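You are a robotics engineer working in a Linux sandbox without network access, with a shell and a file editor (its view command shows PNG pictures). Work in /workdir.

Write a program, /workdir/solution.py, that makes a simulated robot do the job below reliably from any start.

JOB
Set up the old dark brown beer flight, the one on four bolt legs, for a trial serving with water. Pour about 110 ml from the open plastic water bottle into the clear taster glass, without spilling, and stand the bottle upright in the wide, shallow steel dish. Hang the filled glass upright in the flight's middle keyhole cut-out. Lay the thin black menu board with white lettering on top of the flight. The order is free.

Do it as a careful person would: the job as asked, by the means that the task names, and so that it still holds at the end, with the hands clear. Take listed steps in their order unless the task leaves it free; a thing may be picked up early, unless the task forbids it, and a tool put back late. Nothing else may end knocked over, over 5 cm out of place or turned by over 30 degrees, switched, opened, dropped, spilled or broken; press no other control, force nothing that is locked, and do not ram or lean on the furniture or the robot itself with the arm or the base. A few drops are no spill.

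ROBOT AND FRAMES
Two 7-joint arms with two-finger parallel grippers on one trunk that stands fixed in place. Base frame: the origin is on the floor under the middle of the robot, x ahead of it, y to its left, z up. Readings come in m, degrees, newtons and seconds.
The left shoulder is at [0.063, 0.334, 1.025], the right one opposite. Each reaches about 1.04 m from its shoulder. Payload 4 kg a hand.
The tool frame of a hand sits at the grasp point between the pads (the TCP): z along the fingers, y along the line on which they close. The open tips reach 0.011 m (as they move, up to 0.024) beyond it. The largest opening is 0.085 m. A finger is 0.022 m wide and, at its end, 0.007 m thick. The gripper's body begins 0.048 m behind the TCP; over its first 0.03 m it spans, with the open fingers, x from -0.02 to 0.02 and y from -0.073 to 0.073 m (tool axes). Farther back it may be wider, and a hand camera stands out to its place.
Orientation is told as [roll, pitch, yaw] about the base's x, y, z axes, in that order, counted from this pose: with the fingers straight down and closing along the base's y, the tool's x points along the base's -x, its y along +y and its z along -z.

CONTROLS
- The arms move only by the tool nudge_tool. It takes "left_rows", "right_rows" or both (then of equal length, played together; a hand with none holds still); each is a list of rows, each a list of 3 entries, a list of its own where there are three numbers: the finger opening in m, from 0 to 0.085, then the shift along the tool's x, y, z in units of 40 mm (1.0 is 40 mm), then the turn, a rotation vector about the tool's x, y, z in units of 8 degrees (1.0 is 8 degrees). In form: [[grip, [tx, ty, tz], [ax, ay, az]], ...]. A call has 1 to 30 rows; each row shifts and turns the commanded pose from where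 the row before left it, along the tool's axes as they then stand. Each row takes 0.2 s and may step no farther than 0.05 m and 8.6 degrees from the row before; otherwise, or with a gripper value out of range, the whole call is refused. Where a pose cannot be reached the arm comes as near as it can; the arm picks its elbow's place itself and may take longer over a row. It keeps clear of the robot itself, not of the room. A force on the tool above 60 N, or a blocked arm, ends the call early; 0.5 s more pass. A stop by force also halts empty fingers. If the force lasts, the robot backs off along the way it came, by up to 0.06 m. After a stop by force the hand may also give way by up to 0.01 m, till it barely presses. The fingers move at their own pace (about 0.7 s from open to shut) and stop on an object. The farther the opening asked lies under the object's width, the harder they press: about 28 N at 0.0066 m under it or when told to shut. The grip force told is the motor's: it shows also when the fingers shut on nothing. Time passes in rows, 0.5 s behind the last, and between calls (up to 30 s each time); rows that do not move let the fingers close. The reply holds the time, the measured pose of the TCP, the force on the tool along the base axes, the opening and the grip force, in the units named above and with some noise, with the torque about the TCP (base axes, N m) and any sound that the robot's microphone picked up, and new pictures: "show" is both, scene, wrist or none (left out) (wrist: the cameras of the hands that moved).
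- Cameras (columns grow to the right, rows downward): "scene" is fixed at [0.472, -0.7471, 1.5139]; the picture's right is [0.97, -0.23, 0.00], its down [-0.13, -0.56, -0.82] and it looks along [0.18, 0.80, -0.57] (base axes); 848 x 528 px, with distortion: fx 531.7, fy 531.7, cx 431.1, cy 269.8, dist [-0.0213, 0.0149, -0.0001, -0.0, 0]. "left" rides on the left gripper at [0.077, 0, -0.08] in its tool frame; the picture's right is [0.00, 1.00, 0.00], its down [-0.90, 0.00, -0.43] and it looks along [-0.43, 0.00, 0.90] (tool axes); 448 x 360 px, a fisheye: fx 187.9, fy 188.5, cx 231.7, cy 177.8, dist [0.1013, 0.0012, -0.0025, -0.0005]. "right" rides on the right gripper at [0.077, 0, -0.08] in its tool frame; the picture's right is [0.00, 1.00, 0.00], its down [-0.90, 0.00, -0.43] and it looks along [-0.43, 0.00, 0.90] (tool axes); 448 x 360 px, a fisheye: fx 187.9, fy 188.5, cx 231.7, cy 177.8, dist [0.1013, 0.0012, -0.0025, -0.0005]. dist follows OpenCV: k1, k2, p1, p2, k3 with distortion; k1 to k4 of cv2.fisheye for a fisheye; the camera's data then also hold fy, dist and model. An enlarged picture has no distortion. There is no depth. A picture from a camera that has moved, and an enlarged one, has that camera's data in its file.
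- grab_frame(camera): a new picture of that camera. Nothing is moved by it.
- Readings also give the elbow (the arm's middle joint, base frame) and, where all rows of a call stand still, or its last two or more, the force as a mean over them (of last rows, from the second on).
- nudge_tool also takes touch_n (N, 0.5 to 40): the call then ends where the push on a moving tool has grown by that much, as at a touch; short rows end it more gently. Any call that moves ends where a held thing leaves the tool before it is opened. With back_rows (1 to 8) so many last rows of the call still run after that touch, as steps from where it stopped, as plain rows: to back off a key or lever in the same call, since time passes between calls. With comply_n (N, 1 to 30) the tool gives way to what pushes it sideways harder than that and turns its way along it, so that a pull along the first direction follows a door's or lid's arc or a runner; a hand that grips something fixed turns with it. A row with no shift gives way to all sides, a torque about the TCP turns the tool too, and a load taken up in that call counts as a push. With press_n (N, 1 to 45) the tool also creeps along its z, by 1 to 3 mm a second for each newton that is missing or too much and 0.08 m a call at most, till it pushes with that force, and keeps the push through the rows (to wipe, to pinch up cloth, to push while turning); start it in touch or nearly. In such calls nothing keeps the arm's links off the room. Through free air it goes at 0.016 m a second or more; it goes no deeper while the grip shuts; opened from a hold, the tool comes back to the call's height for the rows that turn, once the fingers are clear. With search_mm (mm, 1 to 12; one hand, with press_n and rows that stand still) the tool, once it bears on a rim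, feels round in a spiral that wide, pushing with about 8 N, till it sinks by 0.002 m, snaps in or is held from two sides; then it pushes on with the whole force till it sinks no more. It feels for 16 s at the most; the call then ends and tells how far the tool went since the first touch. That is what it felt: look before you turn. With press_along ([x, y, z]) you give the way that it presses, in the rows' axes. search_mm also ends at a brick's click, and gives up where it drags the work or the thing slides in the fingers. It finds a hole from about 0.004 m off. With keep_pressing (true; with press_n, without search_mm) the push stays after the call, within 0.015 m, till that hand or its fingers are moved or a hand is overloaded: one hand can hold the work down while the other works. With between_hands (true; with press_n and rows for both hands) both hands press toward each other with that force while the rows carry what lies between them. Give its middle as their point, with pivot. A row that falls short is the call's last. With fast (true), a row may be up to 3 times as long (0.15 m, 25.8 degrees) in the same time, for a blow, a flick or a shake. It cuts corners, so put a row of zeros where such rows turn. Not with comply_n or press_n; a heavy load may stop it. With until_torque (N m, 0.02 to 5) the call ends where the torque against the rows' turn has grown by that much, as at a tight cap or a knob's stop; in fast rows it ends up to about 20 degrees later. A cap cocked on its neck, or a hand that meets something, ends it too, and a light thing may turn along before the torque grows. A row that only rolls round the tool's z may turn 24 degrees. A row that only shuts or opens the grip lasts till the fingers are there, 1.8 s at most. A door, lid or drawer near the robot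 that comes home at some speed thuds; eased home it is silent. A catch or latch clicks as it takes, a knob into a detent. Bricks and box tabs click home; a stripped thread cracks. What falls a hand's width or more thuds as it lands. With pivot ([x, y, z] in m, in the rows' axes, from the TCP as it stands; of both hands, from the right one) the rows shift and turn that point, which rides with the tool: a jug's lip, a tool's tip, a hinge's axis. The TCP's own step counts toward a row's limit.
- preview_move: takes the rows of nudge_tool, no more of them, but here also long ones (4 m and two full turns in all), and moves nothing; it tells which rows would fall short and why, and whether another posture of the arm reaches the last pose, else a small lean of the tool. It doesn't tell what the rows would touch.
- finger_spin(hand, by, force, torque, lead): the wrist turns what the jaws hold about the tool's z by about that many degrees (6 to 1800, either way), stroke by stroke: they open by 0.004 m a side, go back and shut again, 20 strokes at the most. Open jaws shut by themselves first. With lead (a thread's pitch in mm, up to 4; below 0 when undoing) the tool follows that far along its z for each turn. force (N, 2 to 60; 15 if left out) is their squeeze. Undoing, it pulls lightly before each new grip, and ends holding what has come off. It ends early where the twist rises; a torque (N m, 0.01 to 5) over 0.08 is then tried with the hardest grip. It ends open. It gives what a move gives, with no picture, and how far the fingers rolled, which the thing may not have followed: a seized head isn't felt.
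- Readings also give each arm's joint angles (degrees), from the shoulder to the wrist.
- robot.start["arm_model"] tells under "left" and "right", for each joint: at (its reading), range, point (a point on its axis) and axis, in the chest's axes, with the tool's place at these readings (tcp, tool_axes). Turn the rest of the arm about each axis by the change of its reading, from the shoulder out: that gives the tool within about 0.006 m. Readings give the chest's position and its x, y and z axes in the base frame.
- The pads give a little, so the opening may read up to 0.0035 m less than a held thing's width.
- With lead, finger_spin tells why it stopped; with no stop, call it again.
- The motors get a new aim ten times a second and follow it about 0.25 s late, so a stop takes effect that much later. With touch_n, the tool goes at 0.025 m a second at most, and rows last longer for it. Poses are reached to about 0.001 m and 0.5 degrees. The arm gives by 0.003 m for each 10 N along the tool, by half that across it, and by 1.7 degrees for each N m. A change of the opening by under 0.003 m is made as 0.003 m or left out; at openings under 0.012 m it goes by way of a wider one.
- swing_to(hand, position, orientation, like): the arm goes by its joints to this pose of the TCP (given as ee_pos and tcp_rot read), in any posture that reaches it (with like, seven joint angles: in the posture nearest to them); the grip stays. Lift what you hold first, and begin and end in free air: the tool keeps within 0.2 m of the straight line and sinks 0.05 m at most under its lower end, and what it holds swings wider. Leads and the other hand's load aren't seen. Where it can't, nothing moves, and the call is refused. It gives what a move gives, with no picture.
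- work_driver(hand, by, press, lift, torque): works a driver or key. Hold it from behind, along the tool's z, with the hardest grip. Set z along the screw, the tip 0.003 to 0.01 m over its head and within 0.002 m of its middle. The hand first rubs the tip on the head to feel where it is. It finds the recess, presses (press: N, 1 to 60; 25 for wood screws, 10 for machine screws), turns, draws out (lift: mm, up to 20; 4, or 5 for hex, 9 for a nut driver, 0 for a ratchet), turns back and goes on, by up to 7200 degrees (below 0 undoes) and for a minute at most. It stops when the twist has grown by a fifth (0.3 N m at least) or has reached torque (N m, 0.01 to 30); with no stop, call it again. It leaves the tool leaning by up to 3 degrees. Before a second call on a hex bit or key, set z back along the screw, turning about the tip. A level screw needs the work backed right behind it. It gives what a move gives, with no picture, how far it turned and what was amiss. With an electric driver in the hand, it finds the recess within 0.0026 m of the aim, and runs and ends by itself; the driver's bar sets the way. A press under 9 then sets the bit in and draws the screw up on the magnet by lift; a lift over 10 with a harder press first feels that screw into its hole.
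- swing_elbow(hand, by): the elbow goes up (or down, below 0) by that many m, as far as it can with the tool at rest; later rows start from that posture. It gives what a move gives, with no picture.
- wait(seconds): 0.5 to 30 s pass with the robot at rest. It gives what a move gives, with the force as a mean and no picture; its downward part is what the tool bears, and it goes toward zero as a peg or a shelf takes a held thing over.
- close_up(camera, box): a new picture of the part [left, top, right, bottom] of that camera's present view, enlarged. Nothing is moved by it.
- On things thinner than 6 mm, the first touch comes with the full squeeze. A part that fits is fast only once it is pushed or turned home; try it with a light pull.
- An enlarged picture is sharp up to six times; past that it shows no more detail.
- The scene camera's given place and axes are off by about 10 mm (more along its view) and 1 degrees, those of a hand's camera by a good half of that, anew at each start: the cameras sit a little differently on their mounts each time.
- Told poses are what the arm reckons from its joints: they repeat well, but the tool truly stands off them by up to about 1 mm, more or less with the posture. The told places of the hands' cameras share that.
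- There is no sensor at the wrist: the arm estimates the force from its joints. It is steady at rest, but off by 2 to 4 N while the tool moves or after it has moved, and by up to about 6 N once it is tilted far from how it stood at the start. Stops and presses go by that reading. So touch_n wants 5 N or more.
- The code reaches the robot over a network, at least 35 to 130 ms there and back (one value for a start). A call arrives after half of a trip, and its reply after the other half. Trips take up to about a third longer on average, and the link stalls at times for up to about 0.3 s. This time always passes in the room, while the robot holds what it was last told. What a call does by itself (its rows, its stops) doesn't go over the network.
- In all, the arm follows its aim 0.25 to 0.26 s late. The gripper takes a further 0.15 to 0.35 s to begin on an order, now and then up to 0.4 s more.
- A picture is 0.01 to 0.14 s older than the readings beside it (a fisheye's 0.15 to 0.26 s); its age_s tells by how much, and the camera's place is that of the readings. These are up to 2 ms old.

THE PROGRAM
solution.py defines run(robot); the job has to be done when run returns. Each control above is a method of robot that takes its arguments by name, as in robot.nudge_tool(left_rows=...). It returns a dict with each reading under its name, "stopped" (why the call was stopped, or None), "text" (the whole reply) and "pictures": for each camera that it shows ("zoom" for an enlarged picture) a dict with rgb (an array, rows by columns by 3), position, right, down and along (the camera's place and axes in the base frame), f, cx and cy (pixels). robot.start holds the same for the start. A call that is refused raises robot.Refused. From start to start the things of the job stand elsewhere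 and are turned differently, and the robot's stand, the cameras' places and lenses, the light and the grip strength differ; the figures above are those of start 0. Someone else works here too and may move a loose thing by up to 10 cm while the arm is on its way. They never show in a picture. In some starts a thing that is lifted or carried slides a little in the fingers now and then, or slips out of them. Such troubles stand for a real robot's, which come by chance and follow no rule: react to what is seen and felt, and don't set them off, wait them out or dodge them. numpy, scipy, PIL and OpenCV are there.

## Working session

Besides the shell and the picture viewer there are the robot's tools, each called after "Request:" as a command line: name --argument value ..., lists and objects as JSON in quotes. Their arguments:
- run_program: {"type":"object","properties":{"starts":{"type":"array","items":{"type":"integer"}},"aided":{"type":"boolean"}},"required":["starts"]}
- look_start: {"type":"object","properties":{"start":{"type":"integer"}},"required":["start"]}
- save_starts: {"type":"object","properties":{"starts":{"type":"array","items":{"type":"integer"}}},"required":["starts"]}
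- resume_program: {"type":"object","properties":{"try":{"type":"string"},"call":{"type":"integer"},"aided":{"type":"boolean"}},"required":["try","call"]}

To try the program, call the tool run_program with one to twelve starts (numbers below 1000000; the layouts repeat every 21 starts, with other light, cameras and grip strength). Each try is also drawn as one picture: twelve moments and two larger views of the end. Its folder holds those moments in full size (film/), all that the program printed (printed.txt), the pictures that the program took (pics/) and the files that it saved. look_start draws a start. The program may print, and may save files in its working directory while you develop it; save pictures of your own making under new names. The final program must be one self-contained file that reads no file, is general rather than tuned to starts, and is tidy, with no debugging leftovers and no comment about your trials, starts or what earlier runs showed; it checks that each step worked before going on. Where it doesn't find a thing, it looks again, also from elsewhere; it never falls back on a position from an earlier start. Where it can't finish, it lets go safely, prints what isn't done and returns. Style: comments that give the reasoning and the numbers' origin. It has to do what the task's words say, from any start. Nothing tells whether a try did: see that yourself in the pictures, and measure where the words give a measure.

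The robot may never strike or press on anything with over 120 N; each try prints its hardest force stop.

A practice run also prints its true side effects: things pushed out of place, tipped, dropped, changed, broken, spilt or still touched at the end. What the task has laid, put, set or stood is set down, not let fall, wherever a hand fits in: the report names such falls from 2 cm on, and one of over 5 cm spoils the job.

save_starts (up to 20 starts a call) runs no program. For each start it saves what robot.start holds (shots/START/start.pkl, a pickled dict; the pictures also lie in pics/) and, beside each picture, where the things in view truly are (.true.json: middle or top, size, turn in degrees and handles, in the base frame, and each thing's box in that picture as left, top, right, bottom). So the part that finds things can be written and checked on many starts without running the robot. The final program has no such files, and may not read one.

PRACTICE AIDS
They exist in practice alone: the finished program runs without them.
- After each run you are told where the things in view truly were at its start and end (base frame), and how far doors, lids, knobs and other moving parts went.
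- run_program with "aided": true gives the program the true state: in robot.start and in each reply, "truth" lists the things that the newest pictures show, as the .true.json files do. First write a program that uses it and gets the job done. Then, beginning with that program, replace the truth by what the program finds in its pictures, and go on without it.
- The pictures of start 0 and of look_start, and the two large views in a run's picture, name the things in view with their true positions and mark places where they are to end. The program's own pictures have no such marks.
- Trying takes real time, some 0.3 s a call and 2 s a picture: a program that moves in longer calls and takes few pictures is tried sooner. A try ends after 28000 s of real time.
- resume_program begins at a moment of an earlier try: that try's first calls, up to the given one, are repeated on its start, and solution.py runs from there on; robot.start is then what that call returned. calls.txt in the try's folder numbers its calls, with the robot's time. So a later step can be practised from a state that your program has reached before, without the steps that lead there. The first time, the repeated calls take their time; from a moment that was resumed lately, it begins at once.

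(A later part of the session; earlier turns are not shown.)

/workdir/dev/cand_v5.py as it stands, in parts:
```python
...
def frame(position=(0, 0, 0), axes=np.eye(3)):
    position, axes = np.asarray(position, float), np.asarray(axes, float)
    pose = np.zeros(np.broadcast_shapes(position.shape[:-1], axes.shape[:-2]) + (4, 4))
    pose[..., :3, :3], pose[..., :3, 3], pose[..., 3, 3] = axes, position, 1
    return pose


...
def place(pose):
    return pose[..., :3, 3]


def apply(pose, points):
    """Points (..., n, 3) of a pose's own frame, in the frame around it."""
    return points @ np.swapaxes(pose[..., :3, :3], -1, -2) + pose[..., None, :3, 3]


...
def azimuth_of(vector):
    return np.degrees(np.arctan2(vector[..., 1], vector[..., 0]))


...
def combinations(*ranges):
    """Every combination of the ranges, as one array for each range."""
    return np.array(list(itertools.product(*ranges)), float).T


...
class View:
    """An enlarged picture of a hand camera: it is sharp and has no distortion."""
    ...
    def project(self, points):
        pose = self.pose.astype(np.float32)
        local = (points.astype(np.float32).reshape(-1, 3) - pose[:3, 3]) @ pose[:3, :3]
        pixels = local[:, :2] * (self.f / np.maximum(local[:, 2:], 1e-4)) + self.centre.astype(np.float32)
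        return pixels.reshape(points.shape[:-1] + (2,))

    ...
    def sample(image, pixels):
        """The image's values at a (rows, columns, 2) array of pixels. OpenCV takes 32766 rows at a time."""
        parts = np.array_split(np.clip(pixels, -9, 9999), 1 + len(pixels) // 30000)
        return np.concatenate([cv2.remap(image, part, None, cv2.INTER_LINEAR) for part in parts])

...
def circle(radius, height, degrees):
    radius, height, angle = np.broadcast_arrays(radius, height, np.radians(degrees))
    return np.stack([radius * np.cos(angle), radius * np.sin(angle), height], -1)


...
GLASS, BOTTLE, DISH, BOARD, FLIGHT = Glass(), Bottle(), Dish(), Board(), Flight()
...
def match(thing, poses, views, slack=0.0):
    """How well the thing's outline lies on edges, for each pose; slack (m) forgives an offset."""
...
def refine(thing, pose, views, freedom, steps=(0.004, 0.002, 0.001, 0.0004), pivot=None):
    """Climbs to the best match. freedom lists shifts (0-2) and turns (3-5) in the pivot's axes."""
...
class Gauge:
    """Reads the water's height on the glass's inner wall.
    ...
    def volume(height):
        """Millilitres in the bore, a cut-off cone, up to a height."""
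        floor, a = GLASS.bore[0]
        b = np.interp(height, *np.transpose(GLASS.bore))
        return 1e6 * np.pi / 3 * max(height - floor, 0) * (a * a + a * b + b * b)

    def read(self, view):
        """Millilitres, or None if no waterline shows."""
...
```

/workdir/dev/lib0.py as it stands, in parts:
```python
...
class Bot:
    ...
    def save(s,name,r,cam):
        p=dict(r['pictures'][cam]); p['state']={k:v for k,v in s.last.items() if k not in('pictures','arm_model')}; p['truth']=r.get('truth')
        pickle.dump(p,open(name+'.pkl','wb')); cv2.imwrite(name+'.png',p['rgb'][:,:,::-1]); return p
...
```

```bash
cd /workdir; cat > /tmp/bl3.py <<'EOF'
import json,glob,sys,collections,numpy as np,cv2
sys.path.insert(0,'/workdir/dev')
from cand_v5 import *
from PIL import Image
T={132:((.753,-.111),(.498,-.061),(.751,.15,.96)),134:((.802,-.058),(.613,-.128),(.802,.15,.962)),135:((.717,-.075),(.488,-.182),(.752,.15,.962)),136:((.74,-.054),(.54,-.248),(.801,.149,.96)),137:((.721,-.059),(.506,-.134),(.752,.149,.963)),138:((.764,-.081),(.524,-.189),(.752,.151,.963)),139:((.769,-.117),(.534,-.152),(.752,.15,.963)),140:((.764,-.024),(.538,-.151),(.753,.2,.962)),141:((.682,-.069),(.453,-.033),(.751,.199,.963))}
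def load(j):
    d=json.load(open(j)); d['rgb']=np.array(Image.open(j[:-4]+'png').convert('RGB')); return View(d,np.zeros(6))
def fit(th,view,p):
    poses=frame(combinations(*[np.arange(-.012,.0121,.002)]*3).T+p)
    pose=poses[match(th,poses,[view],slack=.001).argmax()]; return refine(th,pose,[view],[0,1,2,3,4],steps=(.001,.0004,.0002))
def surf(view,pose,rs,hs,ang):
    f=azimuth_of(place(view.pose)-place(pose)); teal=cv2.GaussianBlur(view.log@np.float32([-1,.5,.5]),(0,0),.8)
    best=[]
    for r in rs:
        S=lambda rr: view.sample(teal,view.project(apply(pose,circle(rr,hs[:,None],f+ang).reshape(-1,3)).reshape(len(hs),-1,3)))
        s=(S(r-.0007)-S(r+.0007)).mean(1); best.append((s.max(),r,hs[s.argmax()]))
    s,r,h=max(best); return r*1e3,h*1e3,s
for n,(a,b,g) in T.items():
    js=sorted(glob.glob('runs/042_start%d/pics/*_zoom.json'%n)); D=[json.load(open(j)) for j in js]
    def ok(d):
        p=np.array(d['position']); v=np.array([*a,.96])-p; r=np.linalg.norm(v); return .17<r<.3 and v@d['along']/r>.95 and p[2]<1.16
    out='%d %s'%(n,open('runs/042_start%d/printed.txt'%n).read().split()[-5])
    for j,p in((next(j for j,d in zip(js,D) if ok(d)),(*a,.86)),(js[-1],(*b,.874))):
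        v=load(j); pose,s=fit(BOTTLE,v,p)
        out+=' | bottle %.2f r %.1f h %.1f (%.3f)'%(s,*surf(v,pose,np.arange(.027,.0335,.0001),np.arange(.05,.15,.0002),np.arange(85,276,2) if p[2]>.87 else np.arange(40,321,2)))
    key=[(tuple(np.round(x['position'],2)),round(x['f']/5)) for x in D]; k=collections.Counter(key).most_common(1)[0][0]
    v=load(js[max(i for i,q in enumerate(key) if q==k)]); pose,s=fit(GLASS,v,(g[0],g[1],g[2]-.0525))
    r,h,q=surf(v,pose,np.arange(.024,.031,.0001),np.arange(.06,.09,.0002),np.arange(0,360,2))
    print(out,'| glass %.2f r %.1f (model %.1f) h %.1f vol %.0f'%(s,r,1e3*np.interp(h/1e3,*np.transpose(GLASS.bore)),h,Gauge.volume(h/1e3)),flush=True)
EOF
python3 /tmp/bl3.py
```

```text
132 110 | bottle 0.93 r 33.5 h 110.2 (0.055) | bottle 0.97 r 29.0 h 77.2 (0.022) | glass 0.70 r 27.2 (model 27.1) h 74.2 vol 112
134 120 | bottle 1.18 r 31.7 h 129.8 (0.080) | bottle 1.01 r 30.2 h 91.2 (0.036) | glass 0.55 r 27.4 (model 27.5) h 77.8 vol 120
135 110 | bottle 1.09 r 33.2 h 111.2 (0.062) | bottle 0.98 r 28.2 h 136.2 (0.010) | glass 0.72 r 27.6 (model 26.7) h 70.6 vol 104
136 114 | bottle 1.08 r 30.5 h 135.6 (0.072) | bottle 1.03 r 29.8 h 98.6 (0.034) | glass 0.70 r 27.7 (model 27.1) h 74.2 vol 112
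137 114 | bottle 0.94 r 31.5 h 121.0 (0.063) | bottle 1.08 r 29.9 h 83.8 (0.038) | glass 0.70 r 27.3 (model 27.3) h 75.6 vol 115
138 110 | bottle 1.24 r 30.1 h 138.0 (0.062) | bottle 1.15 r 30.8 h 98.4 (0.023) | glass 0.66 r 28.2 (model 28.5) h 86.4 vol 142
139 111 | bottle 1.04 r 30.8 h 134.2 (0.064) | bottle 1.08 r 30.7 h 113.6 (0.034) | glass 0.67 r 27.6 (model 26.9) h 72.6 vol 108
140 112 | bottle 1.05 r 33.0 h 112.8 (0.061) | bottle 1.00 r 29.4 h 78.8 (0.022) | glass 0.76 r 28.1 (model 27.1) h 73.8 vol 111
141 112 | bottle 1.06 r 33.1 h 111.0 (0.057) | bottle 1.02 r 27.0 h 83.4 (0.015) | glass 0.73 r 27.7 (model 27.0) h 72.8 vol 109
```

```bash
cd /workdir; cat > /tmp/seq.py <<'EOF'
import json,glob,sys,collections,numpy as np,cv2
sys.path.insert(0,'/workdir/dev')
from cand_v5 import *
from PIL import Image
def load(j):
    d=json.load(open(j)); d['rgb']=np.array(Image.open(j[:-4]+'png').convert('RGB')); return View(d,np.zeros(6))
for r in sys.argv[1:]:
    js=sorted(glob.glob(r+'/pics/*_zoom.json')); D=[json.load(open(j)) for j in js]
    key=[(tuple(np.round(x['position'],2)),round(x['f']/5)) for x in D]; k=collections.Counter(key).most_common(1)[0][0]
    I=[i for i,q in enumerate(key) if q==k]; v=load(js[I[0]])
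    c=place(v.pose); best=None
    P=frame(np.array([(x+dx,y+dy,.909+dz) for x in(.702,.752,.802) for y in(.1,.15,.2) for dx in np.arange(-.01,.011,.002) for dy in np.arange(-.01,.011,.002) for dz in np.arange(-.008,.009,.002)]))
    pose,s=refine(GLASS,P[match(GLASS,P,[v],slack=.001).argmax()],[v],[0,1,2]); G=Gauge(pose,v)
    vols=[G.read(load(js[i])) for i in I[1:]]
    print(r[-3:],open(r+'/printed.txt').read().split()[-5],len(vols),' '.join('-' if x is None else '%.0f'%x for x in vols[-16:]),flush=True)
EOF
python3 /tmp/seq.py runs/042_start1* runs/035_start12[2-689] runs/035_start13[01]
```

```text
132 110 43 72 77 81 83 89 90 94 92 94 95 101 101 103 107 109 110
133 115 45 78 86 88 94 95 98 98 99 100 100 103 100 105 106 109 115
134 120 47 94 99 107 104 104 104 104 104 104 104 101 102 105 108 112 120
135 110 44 83 84 88 85 93 95 96 96 101 101 101 102 107 109 112 112
136 114 41 83 85 86 86 92 94 97 99 100 100 101 101 103 106 114 112
137 114 42 82 86 89 89 94 97 100 101 101 103 103 103 105 107 109 115
138 110 38 70 77 75 79 85 85 87 87 91 94 98 101 101 106 110 110
139 111 42 79 80 85 88 93 94 98 100 101 101 102 103 103 107 112 111
140 112 41 76 79 81 87 88 92 92 96 97 97 98 100 103 107 110 111
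141 112 47 91 92 96 99 101 102 104 104 104 105 105 106 107 109 113 112
122 110 47 85 88 88 96 94 96 99 102 105 107 107 107 108 109 110 111
123 109 40 77 79 82 86 88 90 96 96 97 97 97 97 102 106 108 110
124 107 37 59 65 68 73 79 78 79 79 80 87 90 93 98 101 102 103
125 117 45 89 92 96 99 101 104 106 108 108 107 107 104 108 110 113 119
126 110 43 88 90 92 93 100 101 102 106 107 107 109 109 109 110 110 110
128 109 41 65 68 71 77 83 88 91 93 95 95 96 100 101 105 107 109
129 113 47 84 86 91 94 97 101 101 101 102 102 103 103 105 108 110 112
130 110 42 81 86 88 92 94 96 98 101 101 101 103 104 108 111 115 115
131 112 42 75 82 84 85 88 94 96 96 95 96 100 101 101 107 110 111
```

```bash
cd /workdir; cmp solution.py runs/042_start132/solution.py && echo same
```

```text
same
```

Request:
run_program --starts '[142,143,144,145,146,147,148,149,150,151,152]' --aided false

```text
start 142: the program ran to its end; ended at 335 s after 236 calls; force stops 0; side effects: none; picture: runs/045_start142/film.png
truly, at the start (base frame, m): water bottle middle [0.816, -0.037, 0.966], turned -19.0 degrees; taster glass middle [0.457, 0.171, 0.913], turned -150.0 degrees; steel parts dish middle [0.499, -0.016, 0.881], turned -46.0 degrees; old beer flight second keyhole top [0.752, 0.2, 0.906], turned -90.0 degrees; menu board middle [0.55, 0.28, 0.881], turned -90.0 degrees; old beer flight middle [0.783, 0.2, 0.959], turned -90.0 degrees; lid middle [0.5, -0.33, 0.866], turned -90.0 degrees
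truly, at the end (base frame, m): water bottle middle [0.5, -0.016, 0.98], turned -28.0 degrees; taster glass middle [0.751, 0.2, 0.962], turned -109.0 degrees; steel parts dish middle [0.499, -0.016, 0.881], turned -46.0 degrees; old beer flight second keyhole top [0.752, 0.199, 0.906], turned -90.0 degrees; menu board middle [0.818, 0.201, 0.97], turned -90.0 degrees; old beer flight middle [0.783, 0.2, 0.959], turned -90.0 degrees; work light button middle [0.66, 0.518, 1.153], slid to -0.0 (shut 0.0, open 0.002); cherry offcut middle [0.55, 0.28, 0.87], turned -90.0 degrees; small-headed carriage bolt middle [0.725, 0.067, 0.917], turned -90.0 degrees; grimy carriage bolt middle [0.727, 0.334, 0.917], turned -90.0 degrees; lid middle [0.5, -0.33, 0.866], turned -90.0 degrees
truly, parts that move: work light button slides from 0 (shut) to 2 (open) mm: -0 at the start, -0 to -0 on the way, -0 at the end; second toolbox latch turns from 0 (shut) to 80 (open) degrees: -0 at the start, -0 to -0 on the way, -0 at the end; first toolbox latch turns from 0 (shut) to 80 (open) degrees: -0 at the start, -0 to -0 on the way, -0 at the end; top tool drawer slides from 0 (shut) to 360 (open) mm: 0 at the start, 0 to 0 on the way, 0 at the end; middle tool drawer slides from 0 (shut) to 360 (open) mm: 0 at the start, 0 to 0 on the way, 0 at the end; toolbox handle turns from 0 (shut) to 90 (open) degrees: -0 at the start, -0 to -0 on the way, -0 at the end; toolbox lid turns from 0 (shut) to 100 (open) degrees: -0 at the start, -0 to -0 on the way, -0 at the end
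Done, with 109 ml in the glass.

start 143: the program ran to its end; ended at 406 s after 257 calls; force stops 0; side effects: none; picture: runs/045_start143/film.png
truly, at the start (base frame, m): water bottle middle [0.716, -0.13, 0.966], turned -4.0 degrees; taster glass middle [0.416, -0.051, 0.913], turned 132.0 degrees; steel parts dish middle [0.448, -0.22, 0.881], turned 48.0 degrees; old beer flight second keyhole top [0.702, 0.1, 0.906], turned -90.0 degrees; menu board middle [0.5, 0.18, 0.881], turned -90.0 degrees; old beer flight middle [0.733, 0.1, 0.959], turned -90.0 degrees; cherry offcut middle [0.5, 0.18, 0.87], turned -90.0 degrees; lid middle [0.45, -0.43, 0.866], turned -90.0 degrees; grimy carriage bolt middle [0.677, 0.234, 0.917], turned -90.0 degrees
truly, at the end (base frame, m): water bottle middle [0.447, -0.222, 0.98], turned -41.0 degrees; taster glass middle [0.701, 0.097, 0.962], turned 173.0 degrees; steel parts dish middle [0.448, -0.22, 0.881], turned 48.0 degrees; old beer flight second keyhole top [0.701, 0.097, 0.906], turned -90.0 degrees; menu board middle [0.764, 0.097, 0.97], turned -90.0 degrees; old beer flight middle [0.732, 0.098, 0.959], turned -90.0 degrees; cherry offcut middle [0.5, 0.18, 0.87], turned -90.0 degrees; lid middle [0.45, -0.43, 0.866], turned -90.0 degrees; grimy carriage bolt middle [0.675, 0.232, 0.917], turned -90.0 degrees; small-headed carriage bolt middle [0.675, -0.036, 0.917], turned -90.0 degrees
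truly, parts that move: work light button slides from 0 (shut) to 2 (open) mm: -0 at the start, -0 to -0 on the way, -0 at the end; first toolbox latch turns from 0 (shut) to 80 (open) degrees: -0 at the start, -0 to -0 on the way, -0 at the end; second toolbox latch turns from 0 (shut) to 80 (open) degrees: -0 at the start, -0 to -0 on the way, -0 at the end; toolbox lid turns from 0 (shut) to 100 (open) degrees: -0 at the start, -0 to -0 on the way, -0 at the end; toolbox handle turns from 0 (shut) to 90 (open) degrees: -0 at the start, -0 to -0 on the way, -0 at the end; top tool drawer slides from 0 (shut) to 360 (open) mm: 0 at the start, 0 to 0 on the way, 0 at the end; middle tool drawer slides from 0 (shut) to 360 (open) mm: 0 at the start, 0 to 0 on the way, 0 at the end; top supply drawer slides from 0 (shut) to 360 (open) mm: 0 at the start, 0 to 0 on the way, 0 at the end
Trouble while trying to lay the menu board on the flight: the left arm stopped: stopped in row 6 (left hand): the held thing left the tool; the commanded pose is now the measured one.
Done, with 111 ml in the glass.

start 144: the program ran to its end; ended at 331 s after 238 calls; force stops 0; side effects: none; picture: runs/045_start144/film.png
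truly, at the start (base frame, m): water bottle middle [0.684, -0.118, 0.966], turned 91.0 degrees; taster glass middle [0.454, 0.128, 0.913], turned -177.0 degrees; steel parts dish middle [0.521, -0.243, 0.881], turned -158.0 degrees; old beer flight second keyhole top [0.752, 0.15, 0.906], turned -90.0 degrees; menu board middle [0.55, 0.23, 0.881], turned -90.0 degrees; old beer flight middle [0.783, 0.15, 0.959], turned -90.0 degrees; cherry offcut middle [0.55, 0.23, 0.87], turned -90.0 degrees; lid middle [0.5, -0.38, 0.866], turned -90.0 degrees
truly, at the end (base frame, m): water bottle middle [0.52, -0.241, 0.98], turned 71.0 degrees; taster glass middle [0.752, 0.149, 0.963], turned -145.0 degrees; steel parts dish middle [0.521, -0.243, 0.881], turned -158.0 degrees; old beer flight second keyhole top [0.752, 0.149, 0.906], turned -90.0 degrees; menu board middle [0.821, 0.149, 0.97], turned -90.0 degrees; old beer flight middle [0.783, 0.149, 0.959], turned -90.0 degrees; lid middle [0.5, -0.38, 0.866], turned -90.0 degrees; cherry offcut middle [0.55, 0.23, 0.87], turned -90.0 degrees; oak flight board middle [0.78, -0.35, 0.975], turned -90.0 degrees; small-headed carriage bolt middle [0.726, 0.016, 0.917], turned -90.0 degrees; grimy carriage bolt middle [0.728, 0.284, 0.917], turned -90.0 degrees; assembly cradle middle [0.78, -0.35, 0.912], turned -90.0 degrees
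truly, parts that move: first toolbox latch turns from 0 (shut) to 80 (open) degrees: -0 at the start, -0 to -0 on the way, -0 at the end; second toolbox latch turns from 0 (shut) to 80 (open) degrees: -0 at the start, -0 to -0 on the way, -0 at the end; toolbox handle turns from 0 (shut) to 90 (open) degrees: -0 at the start, -0 to -0 on the way, -0 at the end; top tool drawer slides from 0 (shut) to 360 (open) mm: 0 at the start, 0 to 0 on the way, 0 at the end; middle tool drawer slides from 0 (shut) to 360 (open) mm: 0 at the start, 0 to 0 on the way, 0 at the end; toolbox lid turns from 0 (shut) to 100 (open) degrees: -0 at the start, -0 to -0 on the way, -0 at the end; top supply drawer slides from 0 (shut) to 360 (open) mm: 0 at the start, 0 to 0 on the way, 0 at the end
Done, with 110 ml in the glass.

start 145: the program ran to its end; ended at 319 s after 230 calls; force stops 0; side effects: none; picture: runs/045_start145/film.png
truly, at the start (base frame, m): water bottle middle [0.78, -0.166, 0.966], turned 69.0 degrees; taster glass middle [0.456, 0.037, 0.913], turned -129.0 degrees; steel parts dish middle [0.551, -0.253, 0.881], turned 21.0 degrees; old beer flight second keyhole top [0.752, 0.1, 0.906], turned -90.0 degrees; menu board middle [0.55, 0.18, 0.881], turned -90.0 degrees; old beer flight middle [0.783, 0.1, 0.959], turned -90.0 degrees; cherry offcut middle [0.55, 0.18, 0.87], turned -90.0 degrees; work light button middle [0.66, 0.418, 1.153], slid to -0.0 (shut 0.0, open 0.002); lid middle [0.5, -0.43, 0.866], turned -90.0 degrees
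truly, at the end (base frame, m): water bottle middle [0.548, -0.255, 0.98], turned 72.0 degrees; taster glass middle [0.751, 0.1, 0.961], turned -100.0 degrees; steel parts dish middle [0.551, -0.253, 0.881], turned 21.0 degrees; old beer flight second keyhole top [0.752, 0.1, 0.906], turned -90.0 degrees; menu board middle [0.819, 0.103, 0.97], turned -90.0 degrees; old beer flight middle [0.783, 0.1, 0.959], turned -90.0 degrees; work light button middle [0.66, 0.418, 1.153], slid to -0.0 (shut 0.0, open 0.002); lid middle [0.5, -0.43, 0.866], turned -90.0 degrees; small-headed carriage bolt middle [0.725, -0.033, 0.917], turned -90.0 degrees; cherry offcut middle [0.55, 0.18, 0.87], turned -90.0 degrees; oak flight board middle [0.78, -0.4, 0.975], turned -90.0 degrees; assembly cradle middle [0.78, -0.4, 0.912], turned -90.0 degrees; grimy carriage bolt middle [0.727, 0.235, 0.917], turned -90.0 degrees
truly, parts that move: work light button slides from 0 (shut) to 2 (open) mm: -0 at the start, -0 to -0 on the way, -0 at the end; first toolbox latch turns from 0 (shut) to 80 (open) degrees: -0 at the start, -0 to -0 on the way, -0 at the end; second toolbox latch turns from 0 (shut) to 80 (open) degrees: -0 at the start, -0 to -0 on the way, -0 at the end; toolbox handle turns from 0 (shut) to 90 (open) degrees: -0 at the start, -0 to -0 on the way, -0 at the end; top tool drawer slides from 0 (shut) to 360 (open) mm: 0 at the start, 0 to 0 on the way, 0 at the end; middle tool drawer slides from 0 (shut) to 360 (open) mm: 0 at the start, 0 to 0 on the way, 0 at the end; toolbox lid turns from 0 (shut) to 100 (open) degrees: -0 at the start, -0 to -0 on the way, -0 at the end; top supply drawer slides from 0 (shut) to 360 (open) mm: 0 at the start, 0 to 0 on the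 way, 0 at the end
Done, with 115 ml in the glass.

start 146: the program ran to its end; ended at 1119 s after 560 calls; force stops 0; side effects: glass tipped; picture: runs/045_start146/film.png
truly, at the start (base frame, m): water bottle middle [0.772, -0.143, 0.966], turned -166.0 degrees; taster glass middle [0.632, -0.044, 0.913], turned -133.0 degrees; steel parts dish middle [0.467, -0.157, 0.881], turned -37.0 degrees; old beer flight second keyhole top [0.752, 0.1, 0.906], turned -90.0 degrees; menu board middle [0.55, 0.18, 0.881], turned -90.0 degrees; old beer flight middle [0.783, 0.1, 0.959], turned -90.0 degrees; cherry offcut middle [0.55, 0.18, 0.87], turned -90.0 degrees
truly, at the end (base frame, m): water bottle middle [0.772, -0.143, 0.966], turned -166.0 degrees; taster glass middle [0.612, -0.02, 0.887], turned -154.0 degrees; steel parts dish middle [0.467, -0.157, 0.881], turned -37.0 degrees; old beer flight second keyhole top [0.752, 0.1, 0.906], turned -90.0 degrees; menu board middle [0.822, 0.101, 0.97], turned -90.0 degrees; old beer flight middle [0.783, 0.1, 0.959], turned -90.0 degrees; lid middle [0.5, -0.43, 0.866], turned -90.0 degrees; cherry offcut middle [0.55, 0.18, 0.87], turned -90.0 degrees
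truly, parts that move: first toolbox latch turns from 0 (shut) to 80 (open) degrees: -0 at the start, -0 to -0 on the way, -0 at the end; second toolbox latch turns from 0 (shut) to 80 (open) degrees: -0 at the start, -0 to -0 on the way, -0 at the end; toolbox handle turns from 0 (shut) to 90 (open) degrees: -0 at the start, -0 to -0 on the way, -0 at the end; top tool drawer slides from 0 (shut) to 360 (open) mm: 0 at the start, 0 to 0 on the way, 0 at the end; middle tool drawer slides from 0 (shut) to 360 (open) mm: 0 at the start, 0 to 0 on the way, 0 at the end; toolbox lid turns from 0 (shut) to 100 (open) degrees: -0 at the start, -0 to -0 on the way, -0 at the end; work light button slides from 0 (shut) to 2 (open) mm: -0 at the start, -0 to -0 on the way, -0 at the end; top supply drawer slides from 0 (shut) to 360 (open) mm: 0 at the start, 0 to 0 on the way, 0 at the end
Trouble while trying to hang the glass: the glass is no longer where it was.
Trouble while trying to hang the glass: the glass does not show from any side.
Trouble while trying to hang the glass: the glass does not show from any side.
Trouble while trying to hang the glass: the glass does not show from any side.
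Trouble while trying to hang the glass: the glass is no longer where it was.
Trouble while trying to hang the glass: the glass does not show from any side.
Trouble while trying to hang the glass: the glass does not show from any side.
Trouble while trying to hang the glass: the glass does not show from any side.
Trouble while trying to hang the glass: the glass does not show from any side.
Trouble while trying to hang the glass: there is no clear way to look for the glass.
Trouble while trying to hang the glass: there is no clear way to look for the glass.
Trouble while trying to hang the glass: there is no clear way to look for the glass.
Trouble while trying to hang the glass: there is no clear way to look for the glass.
Trouble while trying to hang the glass: there is no clear way to look for the glass.
Trouble while trying to hang the glass: there is no clear way to look for the glass.
Trouble while trying to hang the glass: there is no clear way to look for the glass.
Trouble while trying to hang the glass: the glass is no longer where it was.
Trouble while trying to hang the glass: the glass does not show from any side.
Trouble while trying to hang the glass: the glass does not show from any side.
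Trouble while trying to hang the glass: the glass does not show from any side.
Trouble while trying to hang the glass: the glass does not show from any side.
Trouble while trying to hang the glass: the glass does not show from any side.
Trouble while trying to hang the glass: the glass does not show from any side.
Trouble while trying to hang the glass: the glass is no longer where it was.
Not done: hang the glass; pour the water; stand the bottle in the dish.

start 147: the program ran to its end; ended at 337 s after 227 calls; force stops 0; side effects: none; picture: runs/045_start147/film.png
truly, at the start (base frame, m): water bottle middle [0.812, -0.17, 0.966], turned -21.0 degrees; taster glass middle [0.644, 0.044, 0.913], turned 162.0 degrees; steel parts dish middle [0.53, -0.278, 0.881], turned -9.0 degrees; old beer flight second keyhole top [0.752, 0.1, 0.906], turned -90.0 degrees; menu board middle [0.55, 0.18, 0.881], turned -90.0 degrees; old beer flight middle [0.783, 0.1, 0.959], turned -90.0 degrees; cherry offcut middle [0.55, 0.18, 0.87], turned -90.0 degrees; work light button middle [0.66, 0.418, 1.153], slid to -0.0 (shut 0.0, open 0.002)
truly, at the end (base frame, m): water bottle middle [0.532, -0.275, 0.98], turned -22.0 degrees; taster glass middle [0.751, 0.099, 0.96], turned -178.0 degrees; steel parts dish middle [0.53, -0.278, 0.881], turned -9.0 degrees; old beer flight second keyhole top [0.752, 0.1, 0.906], turned -90.0 degrees; menu board middle [0.818, 0.101, 0.97], turned -90.0 degrees; old beer flight middle [0.783, 0.1, 0.959], turned -90.0 degrees; work light button middle [0.66, 0.418, 1.153], slid to -0.0 (shut 0.0, open 0.002); lid middle [0.5, -0.43, 0.866], turned -90.0 degrees; cherry offcut middle [0.55, 0.18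, 0.87], turned -90.0 degrees; small-headed carriage bolt middle [0.725, -0.033, 0.917], turned -90.0 degrees; oak flight board middle [0.78, -0.4, 0.975], turned -90.0 degrees; grimy carriage bolt middle [0.727, 0.234, 0.917], turned -90.0 degrees; assembly cradle middle [0.78, -0.4, 0.912], turned -90.0 degrees
truly, parts that move: work light button slides from 0 (shut) to 2 (open) mm: -0 at the start, -0 to -0 on the way, -0 at the end; first toolbox latch turns from 0 (shut) to 80 (open) degrees: -0 at the start, -0 to -0 on the way, -0 at the end; second toolbox latch turns from 0 (shut) to 80 (open) degrees: -0 at the start, -0 to -0 on the way, -0 at the end; toolbox handle turns from 0 (shut) to 90 (open) degrees: -0 at the start, -0 to -0 on the way, -0 at the end; top tool drawer slides from 0 (shut) to 360 (open) mm: 0 at the start, 0 to 0 on the way, 0 at the end; middle tool drawer slides from 0 (shut) to 360 (open) mm: 0 at the start, 0 to 0 on the way, 0 at the end; toolbox lid turns from 0 (shut) to 100 (open) degrees: -0 at the start, -0 to -0 on the way, -0 at the end; top supply drawer slides from 0 (shut) to 360 (open) mm: 0 at the start, 0 to 0 on the way, 0 at the end
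Done, with 111 ml in the glass.

start 148: the program ran to its end; ended at 329 s after 239 calls; force stops 0; side effects: none; picture: runs/045_start148/film.png
truly, at the start (base frame, m): water bottle middle [0.832, -0.077, 0.966], turned -2.0 degrees; taster glass middle [0.492, 0.097, 0.913], turned -136.0 degrees; steel parts dish middle [0.552, -0.25, 0.881], turned -5.0 degrees; old beer flight second keyhole top [0.802, 0.15, 0.906], turned -90.0 degrees; menu board middle [0.6, 0.23, 0.881], turned -90.0 degrees; old beer flight middle [0.833, 0.15, 0.959], turned -90.0 degrees; cherry offcut middle [0.6, 0.23, 0.87], turned -90.0 degrees
truly, at the end (base frame, m): water bottle middle [0.549, -0.248, 0.98], turned 50.0 degrees; taster glass middle [0.801, 0.15, 0.961], turned -105.0 degrees; steel parts dish middle [0.552, -0.25, 0.881], turned -5.0 degrees; old beer flight second keyhole top [0.802, 0.15, 0.906], turned -90.0 degrees; menu board middle [0.869, 0.15, 0.97], turned -89.0 degrees; old beer flight middle [0.833, 0.15, 0.959], turned -90.0 degrees; lid middle [0.55, -0.38, 0.866], turned -90.0 degrees; work light button middle [0.71, 0.468, 1.153], slid to -0.0 (shut 0.0, open 0.002); oak flight board middle [0.83, -0.35, 0.975], turned -90.0 degrees; cherry offcut middle [0.6, 0.23, 0.87], turned -90.0 degrees; assembly cradle middle [0.83, -0.35, 0.912], turned -90.0 degrees
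truly, parts that move: work light button slides from 0 (shut) to 2 (open) mm: -0 at the start, -0 to -0 on the way, -0 at the end; first toolbox latch turns from 0 (shut) to 80 (open) degrees: -0 at the start, -0 to -0 on the way, -0 at the end; second toolbox latch turns from 0 (shut) to 80 (open) degrees: -0 at the start, -0 to -0 on the way, -0 at the end; top tool drawer slides from 0 (shut) to 360 (open) mm: 0 at the start, 0 to 0 on the way, 0 at the end; middle tool drawer slides from 0 (shut) to 360 (open) mm: 0 at the start, 0 to 0 on the way, 0 at the end; toolbox handle turns from 0 (shut) to 90 (open) degrees: -0 at the start, -0 to -0 on the way, -0 at the end; toolbox lid turns from 0 (shut) to 100 (open) degrees: -0 at the start, -0 to -0 on the way, -0 at the end; top supply drawer slides from 0 (shut) to 360 (open) mm: 0 at the start, 0 to 0 on the way, 0 at the end
Done, with 111 ml in the glass.

start 149: the program ran to its end; ended at 363 s after 249 calls; force stops 0; side effects: none; picture: runs/045_start149/film.png
truly, at the start (base frame, m): water bottle middle [0.813, -0.141, 0.966], turned 91.0 degrees; taster glass middle [0.485, 0.066, 0.913], turned -23.0 degrees; steel parts dish middle [0.518, -0.195, 0.881], turned -113.0 degrees; old beer flight second keyhole top [0.802, 0.1, 0.906], turned -90.0 degrees; menu board middle [0.6, 0.18, 0.881], turned -90.0 degrees; old beer flight middle [0.833, 0.1, 0.959], turned -90.0 degrees; cherry offcut middle [0.6, 0.18, 0.87], turned -90.0 degrees; work light button middle [0.71, 0.418, 1.153], slid to -0.0 (shut 0.0, open 0.002)
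truly, at the end (base frame, m): water bottle middle [0.517, -0.193, 0.98], turned 152.0 degrees; taster glass middle [0.802, 0.1, 0.961], turned -2.0 degrees; steel parts dish middle [0.518, -0.195, 0.881], turned -113.0 degrees; old beer flight second keyhole top [0.802, 0.1, 0.906], turned -90.0 degrees; menu board middle [0.874, 0.102, 0.97], turned -90.0 degrees; old beer flight middle [0.833, 0.1, 0.959], turned -90.0 degrees; work light button middle [0.71, 0.418, 1.153], slid to -0.0 (shut 0.0, open 0.002); lid middle [0.55, -0.43, 0.866], turned -90.0 degrees; cherry offcut middle [0.6, 0.18, 0.87], turned -90.0 degrees; oak flight board middle [0.83, -0.4, 0.975], turned -90.0 degrees; small-headed carriage bolt middle [0.776, -0.033, 0.917], turned -90.0 degrees
truly, parts that move: work light button slides from 0 (shut) to 2 (open) mm: -0 at the start, -0 to -0 on the way, -0 at the end; first toolbox latch turns from 0 (shut) to 80 (open) degrees: -0 at the start, -0 to -0 on the way, -0 at the end; second toolbox latch turns from 0 (shut) to 80 (open) degrees: -0 at the start, -0 to -0 on the way, -0 at the end; top tool drawer slides from 0 (shut) to 360 (open) mm: 0 at the start, 0 to 0 on the way, 0 at the end; middle tool drawer slides from 0 (shut) to 360 (open) mm: 0 at the start, 0 to 0 on the way, 0 at the end; toolbox handle turns from 0 (shut) to 90 (open) degrees: -0 at the start, -0 to -0 on the way, -0 at the end; toolbox lid turns from 0 (shut) to 100 (open) degrees: -0 at the start, -0 to -0 on the way, -0 at the end
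Trouble while trying to hang the glass: the glass is no longer where it was.
Done, with 109 ml in the glass.

start 150: the program ran to its end; ended at 393 s after 260 calls; force stops 0; side effects: none; picture: runs/045_start150/film.png
truly, at the start (base frame, m): water bottle middle [0.693, -0.116, 0.966], turned 135.0 degrees; taster glass middle [0.562, -0.024, 0.913], turned 34.0 degrees; steel parts dish middle [0.466, -0.237, 0.881], turned 27.0 degrees; old beer flight second keyhole top [0.752, 0.1, 0.906], turned -90.0 degrees; menu board middle [0.55, 0.18, 0.881], turned -90.0 degrees; old beer flight middle [0.783, 0.1, 0.959], turned -90.0 degrees; cherry offcut middle [0.55, 0.18, 0.87], turned -90.0 degrees; work light button middle [0.66, 0.418, 1.153], slid to -0.0 (shut 0.0, open 0.002)
truly, at the end (base frame, m): water bottle middle [0.466, -0.237, 0.98], turned 170.0 degrees; taster glass middle [0.752, 0.099, 0.963], turned 40.0 degrees; steel parts dish middle [0.466, -0.237, 0.881], turned 27.0 degrees; old beer flight second keyhole top [0.752, 0.099, 0.906], turned -90.0 degrees; menu board middle [0.818, 0.102, 0.97], turned -89.0 degrees; old beer flight middle [0.783, 0.1, 0.959], turned -90.0 degrees; lid middle [0.5, -0.43, 0.866], turned -90.0 degrees; cherry offcut middle [0.55, 0.18, 0.87], turned -90.0 degrees; oak flight board middle [0.78, -0.4, 0.975], turned -90.0 degrees; grimy carriage bolt middle [0.727, 0.234, 0.917], turned -90.0 degrees; assembly cradle middle [0.78, -0.4, 0.912], turned -90.0 degrees
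truly, parts that move: work light button slides from 0 (shut) to 2 (open) mm: -0 at the start, -0 to -0 on the way, -0 at the end; first toolbox latch turns from 0 (shut) to 80 (open) degrees: -0 at the start, -0 to -0 on the way, -0 at the end; second toolbox latch turns from 0 (shut) to 80 (open) degrees: -0 at the start, -0 to -0 on the way, -0 at the end; top tool drawer slides from 0 (shut) to 360 (open) mm: 0 at the start, 0 to 0 on the way, 0 at the end; middle tool drawer slides from 0 (shut) to 360 (open) mm: 0 at the start, 0 to 0 on the way, 0 at the end; toolbox lid turns from 0 (shut) to 100 (open) degrees: -0 at the start, -0 to -0 on the way, -0 at the end; toolbox handle turns from 0 (shut) to 90 (open) degrees: -0 at the start, -0 to -0 on the way, -0 at the end; top supply drawer slides from 0 (shut) to 360 (open) mm: 0 at the start, 0 to 0 on the way, 0 at the end
Trouble while trying to pour the water: the bottle has slid by 0.010 m in the fingers.
Trouble while trying to pour the water: the bottle has slid by 0.009 m in the fingers.
Done, with 110 ml in the glass.

start 151: the program ran to its end; ended at 337 s after 230 calls; force stops 0; side effects: none; picture: runs/045_start151/film.png
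truly, at the start (base frame, m): water bottle middle [0.721, -0.126, 0.966], turned 81.0 degrees; taster glass middle [0.419, -0.111, 0.913], turned 69.0 degrees; steel parts dish middle [0.458, -0.283, 0.881], turned -51.0 degrees; old beer flight second keyhole top [0.702, 0.1, 0.906], turned -90.0 degrees; menu board middle [0.5, 0.18, 0.881], turned -90.0 degrees; old beer flight middle [0.733, 0.1, 0.959], turned -90.0 degrees; cherry offcut middle [0.5, 0.18, 0.87], turned -90.0 degrees; grimy carriage bolt middle [0.677, 0.234, 0.917], turned -90.0 degrees; lid middle [0.45, -0.43, 0.866], turned -90.0 degrees; small-headed carriage bolt middle [0.675, -0.033, 0.917], turned -90.0 degrees
truly, at the end (base frame, m): water bottle middle [0.457, -0.285, 0.98], turned 31.0 degrees; taster glass middle [0.701, 0.1, 0.961], turned 100.0 degrees; steel parts dish middle [0.458, -0.283, 0.881], turned -51.0 degrees; old beer flight second keyhole top [0.701, 0.1, 0.906], turned -90.0 degrees; menu board middle [0.764, 0.104, 0.97], turned -90.0 degrees; old beer flight middle [0.733, 0.1, 0.959], turned -90.0 degrees; lid middle [0.45, -0.43, 0.866], turned -90.0 degrees; cherry offcut middle [0.5, 0.18, 0.87], turned -90.0 degrees; grimy carriage bolt middle [0.677, 0.235, 0.917], turned -90.0 degrees; small-headed carriage bolt middle [0.675, -0.033, 0.917], turned -90.0 degrees; oak flight board middle [0.73, -0.4, 0.975], turned -90.0 degrees
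truly, parts that move: work light button slides from 0 (shut) to 2 (open) mm: -0 at the start, -0 to -0 on the way, -0 at the end; first toolbox latch turns from 0 (shut) to 80 (open) degrees: -0 at the start, -0 to -0 on the way, -0 at the end; toolbox handle turns from 0 (shut) to 90 (open) degrees: -0 at the start, -0 to -0 on the way, -0 at the end; second toolbox latch turns from 0 (shut) to 80 (open) degrees: -0 at the start, -0 to -0 on the way, -0 at the end; top tool drawer slides from 0 (shut) to 360 (open) mm: 0 at the start, 0 to 0 on the way, 0 at the end; middle tool drawer slides from 0 (shut) to 360 (open) mm: 0 at the start, 0 to 0 on the way, 0 at the end; toolbox lid turns from 0 (shut) to 100 (open) degrees: -0 at the start, -0 to -0 on the way, -0 at the end; top supply drawer slides from 0 (shut) to 360 (open) mm: 0 at the start, 0 to 0 on the way, 0 at the end
Done, with 110 ml in the glass.

start 152: the program ran to its end; ended at 352 s after 229 calls; force stops 0; side effects: none; picture: runs/045_start152/film.png
truly, at the start (base frame, m): water bottle middle [0.81, -0.154, 0.966], turned -122.0 degrees; taster glass middle [0.505, -0.049, 0.913], turned 2.0 degrees; steel parts dish middle [0.479, -0.265, 0.881], turned 108.0 degrees; old beer flight second keyhole top [0.752, 0.1, 0.906], turned -90.0 degrees; menu board middle [0.55, 0.18, 0.881], turned -90.0 degrees; old beer flight middle [0.783, 0.1, 0.959], turned -90.0 degrees; cherry offcut middle [0.55, 0.18, 0.87], turned -90.0 degrees; work light button middle [0.66, 0.418, 1.153], slid to -0.0 (shut 0.0, open 0.002)
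truly, at the end (base frame, m): water bottle middle [0.48, -0.266, 0.98], turned -50.0 degrees; taster glass middle [0.751, 0.1, 0.961], turned 22.0 degrees; steel parts dish middle [0.479, -0.265, 0.881], turned 108.0 degrees; old beer flight second keyhole top [0.752, 0.1, 0.906], turned -90.0 degrees; menu board middle [0.818, 0.103, 0.97], turned -90.0 degrees; old beer flight middle [0.783, 0.1, 0.959], turned -90.0 degrees; work light button middle [0.66, 0.418, 1.153], slid to -0.0 (shut 0.0, open 0.002); lid middle [0.5, -0.43, 0.866], turned -90.0 degrees; cherry offcut middle [0.55, 0.18, 0.87], turned -90.0 degrees; oak flight board middle [0.78, -0.4, 0.975], turned -90.0 degrees; assembly cradle middle [0.78, -0.4, 0.912], turned -90.0 degrees; grimy carriage bolt middle [0.727, 0.235, 0.917], turned -90.0 degrees
truly, parts that move: work light button slides from 0 (shut) to 2 (open) mm: -0 at the start, -0 to -0 on the way, -0 at the end; first toolbox latch turns from 0 (shut) to 80 (open) degrees: -0 at the start, -0 to -0 on the way, -0 at the end; second toolbox latch turns from 0 (shut) to 80 (open) degrees: -0 at the start, -0 to -0 on the way, -0 at the end; toolbox handle turns from 0 (shut) to 90 (open) degrees: -0 at the start, -0 to -0 on the way, -0 at the end; top tool drawer slides from 0 (shut) to 360 (open) mm: 0 at the start, 0 to 0 on the way, 0 at the end; middle tool drawer slides from 0 (shut) to 360 (open) mm: 0 at the start, 0 to 0 on the way, 0 at the end; toolbox lid turns from 0 (shut) to 100 (open) degrees: -0 at the start, -0 to -0 on the way, -0 at the end; top supply drawer slides from 0 (shut) to 360 (open) mm: 0 at the start, 0 to 0 on the way, 0 at the end
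Done, with 113 ml in the glass.
```

View /workdir/runs/045_start146/film.png

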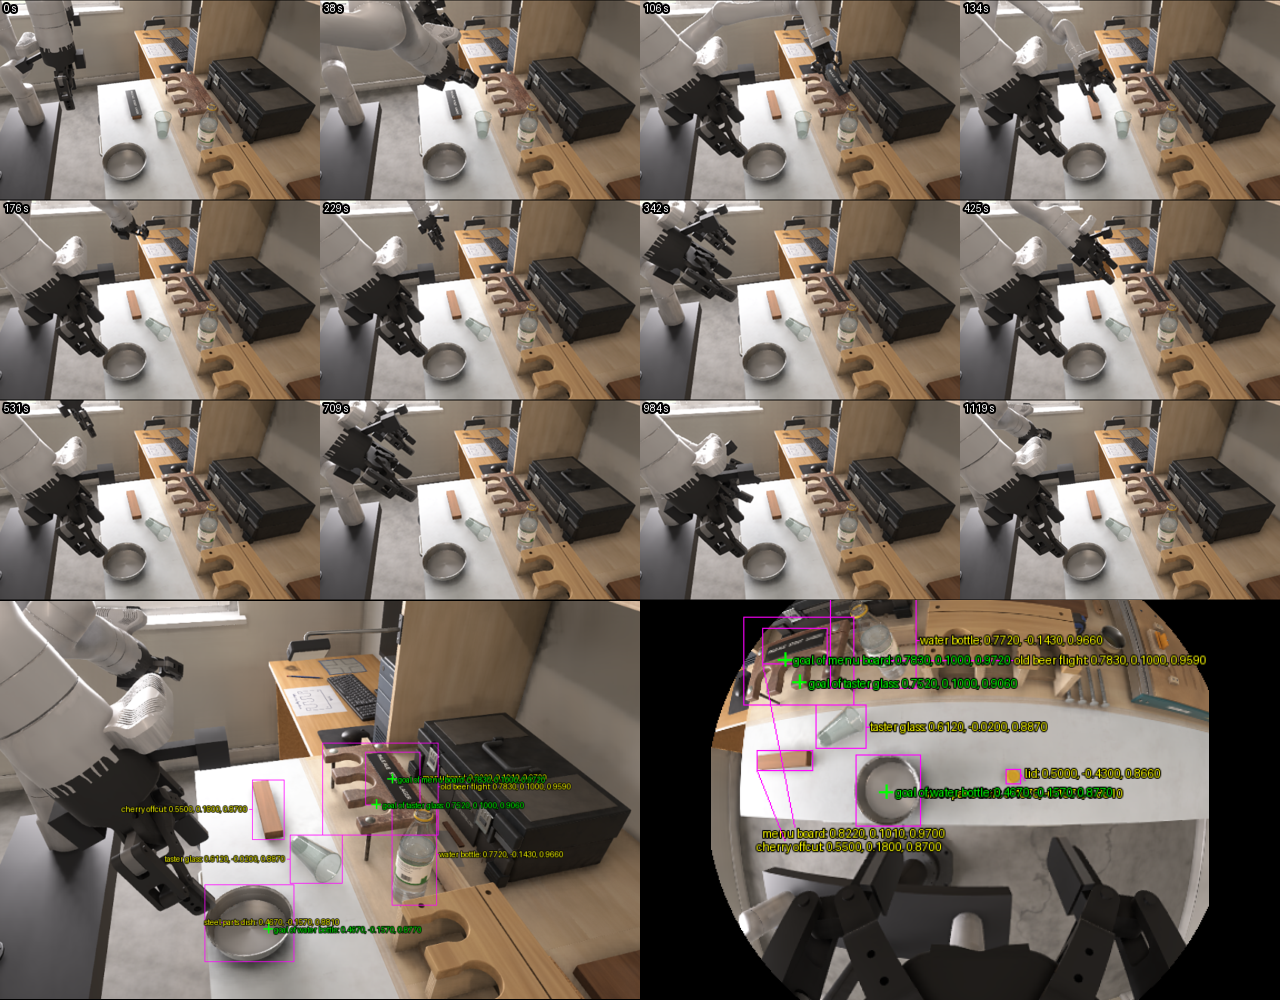

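```bash
cd /workdir/runs/045_start146; sed -n 58,135p calls.txt | awk '{printf "%s:%s:%s  ",$1,$2,$4} NR%6==0{print ""}'; echo; python3 - <<'EOF'
import json,glob
for j in sorted(glob.glob('pics/*.json'))[14:50]:
    d=json.load(open(j)); print(j[5:-5],d['position'],d['along'],d['f'])
EOF
```

```text
58:135.5:nudge_tool  59:136.6:wait  60:136.7:close_up  61:139.3:nudge_tool  62:141.3:swing_to  63:142.4:wait  
64:142.5:close_up  65:142.6:close_up  66:150.8:swing_to  67:151.9:wait  68:152.0:close_up  69:152.1:close_up  
70:155.2:swing_to  71:156.2:wait  72:156.3:close_up  73:156.4:close_up  74:160.9:swing_to  75:162.0:wait  
76:162.1:close_up  77:162.2:close_up  78:166.5:swing_to  79:167.6:wait  80:167.7:close_up  81:167.8:close_up  
82:176.1:swing_to  83:177.2:wait  84:177.3:close_up  85:177.4:close_up  86:181.5:swing_to  87:185.2:swing_to  
88:188.8:swing_to  89:189.9:wait  90:190.0:close_up  91:190.1:close_up  92:194.2:swing_to  93:197.8:swing_to  
94:201.3:swing_to  95:202.4:wait  96:202.5:close_up  97:202.7:close_up  98:207.0:swing_to  99:208.1:wait  
100:208.2:close_up  101:208.3:close_up  102:212.9:swing_to  103:216.6:swing_to  104:220.2:swing_to  105:221.3:wait  
106:221.4:close_up  107:221.5:close_up  108:229.3:swing_to  109:232.7:swing_to  110:236.0:swing_to  111:237.1:wait  
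112:237.2:close_up  113:237.3:close_up  114:240.7:swing_to  115:243.6:swing_to  116:246.4:swing_to  117:247.5:wait  
118:247.6:close_up  119:247.7:close_up  120:249.1:swing_to  121:250.1:wait  122:250.2:close_up  123:250.3:close_up  
124:254.2:swing_to  125:257.1:swing_to  126:259.9:swing_to  127:261.0:wait  128:261.1:close_up  129:261.2:close_up  
130:263.2:swing_to  131:264.3:wait  132:264.4:close_up  133:264.5:close_up  134:271.6:nudge_tool  135:275.1:swing_to  

044_zoom [0.5505, 0.1938, 1.0489] [-0.0012, 0.0112, -0.9999] 265.7
054_zoom [0.6123, 0.0378, 1.2812] [0.3168, 0.1138, -0.9416] 343.7
063_zoom [0.7647, 0.112, 1.1335] [0.3443, 0.0031, -0.9388] 246.5
071_zoom [0.5731, 0.0597, 1.1234] [0.2445, -0.4255, -0.8713] 471.2
074_zoom [0.5969, 0.0164, 1.0887] [0.2442, -0.4258, -0.8712] 315.9
079_zoom [0.5414, 0.1131, 1.2802] [0.1662, -0.2864, -0.9436] 249.7
080_zoom [0.5414, 0.1131, 1.2802] [0.1662, -0.2864, -0.9436] 197.4
084_zoom [0.5629, -0.0697, 1.2767] [0.0725, 0.0282, -0.997] 216.1
085_zoom [0.5629, -0.0697, 1.2767] [0.0725, 0.0282, -0.997] 197.4
088_zoom [0.3595, -0.1432, 1.2761] [0.5307, 0.1931, -0.8253] 347.0
089_zoom [0.3595, -0.1432, 1.2761] [0.5307, 0.193, -0.8253] 197.4
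093_zoom [0.359, 0.0544, 1.2762] [0.5313, -0.1906, -0.8255] 344.9
094_zoom [0.359, 0.0544, 1.2762] [0.5313, -0.1906, -0.8255] 197.4
097_zoom [0.3589, -0.1434, 1.2756] [0.5336, 0.1905, -0.824] 344.5
098_zoom [0.3589, -0.1434, 1.2756] [0.5336, 0.1905, -0.824] 197.4
102_zoom [0.5816, 0.2522, 1.2805] [0.1663, 0.29, -0.9425] 248.4
103_zoom [0.5816, 0.2522, 1.2805] [0.1663, 0.29, -0.9425] 197.4
109_zoom [0.5019, 0.4727, 1.2798] [0.3125, -0.114, -0.9431] 268.7
110_zoom [0.5019, 0.4727, 1.2798] [0.3125, -0.114, -0.9431] 197.4
116_zoom [0.3995, 0.3103, 1.276] [0.532, 0.1941, -0.8242] 347.0
117_zoom [0.3996, 0.3103, 1.2759] [0.5319, 0.1941, -0.8242] 197.4
120_zoom [0.5816, 0.2521, 1.2801] [0.166, 0.2876, -0.9433] 248.0
121_zoom [0.5816, 0.2521, 1.2801] [0.166, 0.2876, -0.9433] 197.4
127_zoom [0.5014, 0.4727, 1.2803] [0.3121, -0.1195, -0.9425] 269.6
128_zoom [0.5014, 0.4727, 1.2803] [0.3121, -0.1195, -0.9425] 197.4
134_zoom [0.5286, -0.0919, 1.276] [0.5303, -0.1932, -0.8255] 344.9
135_zoom [0.5286, -0.0919, 1.276] [0.5303, -0.1932, -0.8255] 197.4
141_zoom [0.7104, -0.0342, 1.28] [0.1659, -0.2848, -0.9442] 246.5
142_zoom [0.7104, -0.0343, 1.28] [0.1659, -0.2848, -0.9442] 197.4
145_zoom [0.7104, -0.0343, 1.2799] [0.1658, -0.2847, -0.9442] 248.4
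146_zoom [0.7104, -0.0343, 1.2799] [0.1658, -0.2847, -0.9442] 197.4
152_zoom [0.5287, -0.0914, 1.2765] [0.5301, -0.1946, -0.8253] 345.3
153_zoom [0.5287, -0.0914, 1.2765] [0.5301, -0.1946, -0.8253] 197.4
156_zoom [0.5287, -0.0914, 1.2766] [0.5301, -0.1947, -0.8253] 345.3
157_zoom [0.5287, -0.0914, 1.2766] [0.5301, -0.1947, -0.8253] 197.4
164_zoom [0.4564, 0.3402, 1.3247] [-0.0102, 0.0005, -1.0] 248.9
```

```bash
cd /workdir/runs/045_start146; sed -n 50,62p calls.txt; python3 -c "
from PIL import Image,ImageDraw
fs=['pics/%s_zoom.png'%n for n in('071','074','079','084')]+['film/03_134s.png','film/04_176s.png']
W=Image.new('RGB',(1800,1100))
for i,f in enumerate(fs):
    im=Image.open(f).convert('RGB'); b=(450,520) if i<4 else (900,560); s=min(b[0]/im.width,b[1]/im.height); im=im.resize((int(im.width*s),int(im.height*s))); ImageDraw.Draw(im).text((4,4),f,fill=(255,0,0))
    W.paste(im,(450*i,0) if i<4 else (900*(i-4),530))
W.save('/tmp/m.png')"
```

```text
50 121.8 s wait
51 121.8 s close_up
52 124.9 s swing_to
53 127.1 s nudge_tool
54 131.2 s swing_to
55 133.0 s nudge_tool
56 134.0 s wait
57 134.1 s close_up
58 135.5 s nudge_tool
59 136.6 s wait
60 136.7 s close_up
61 139.3 s nudge_tool
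62 141.3 s swing_to
```

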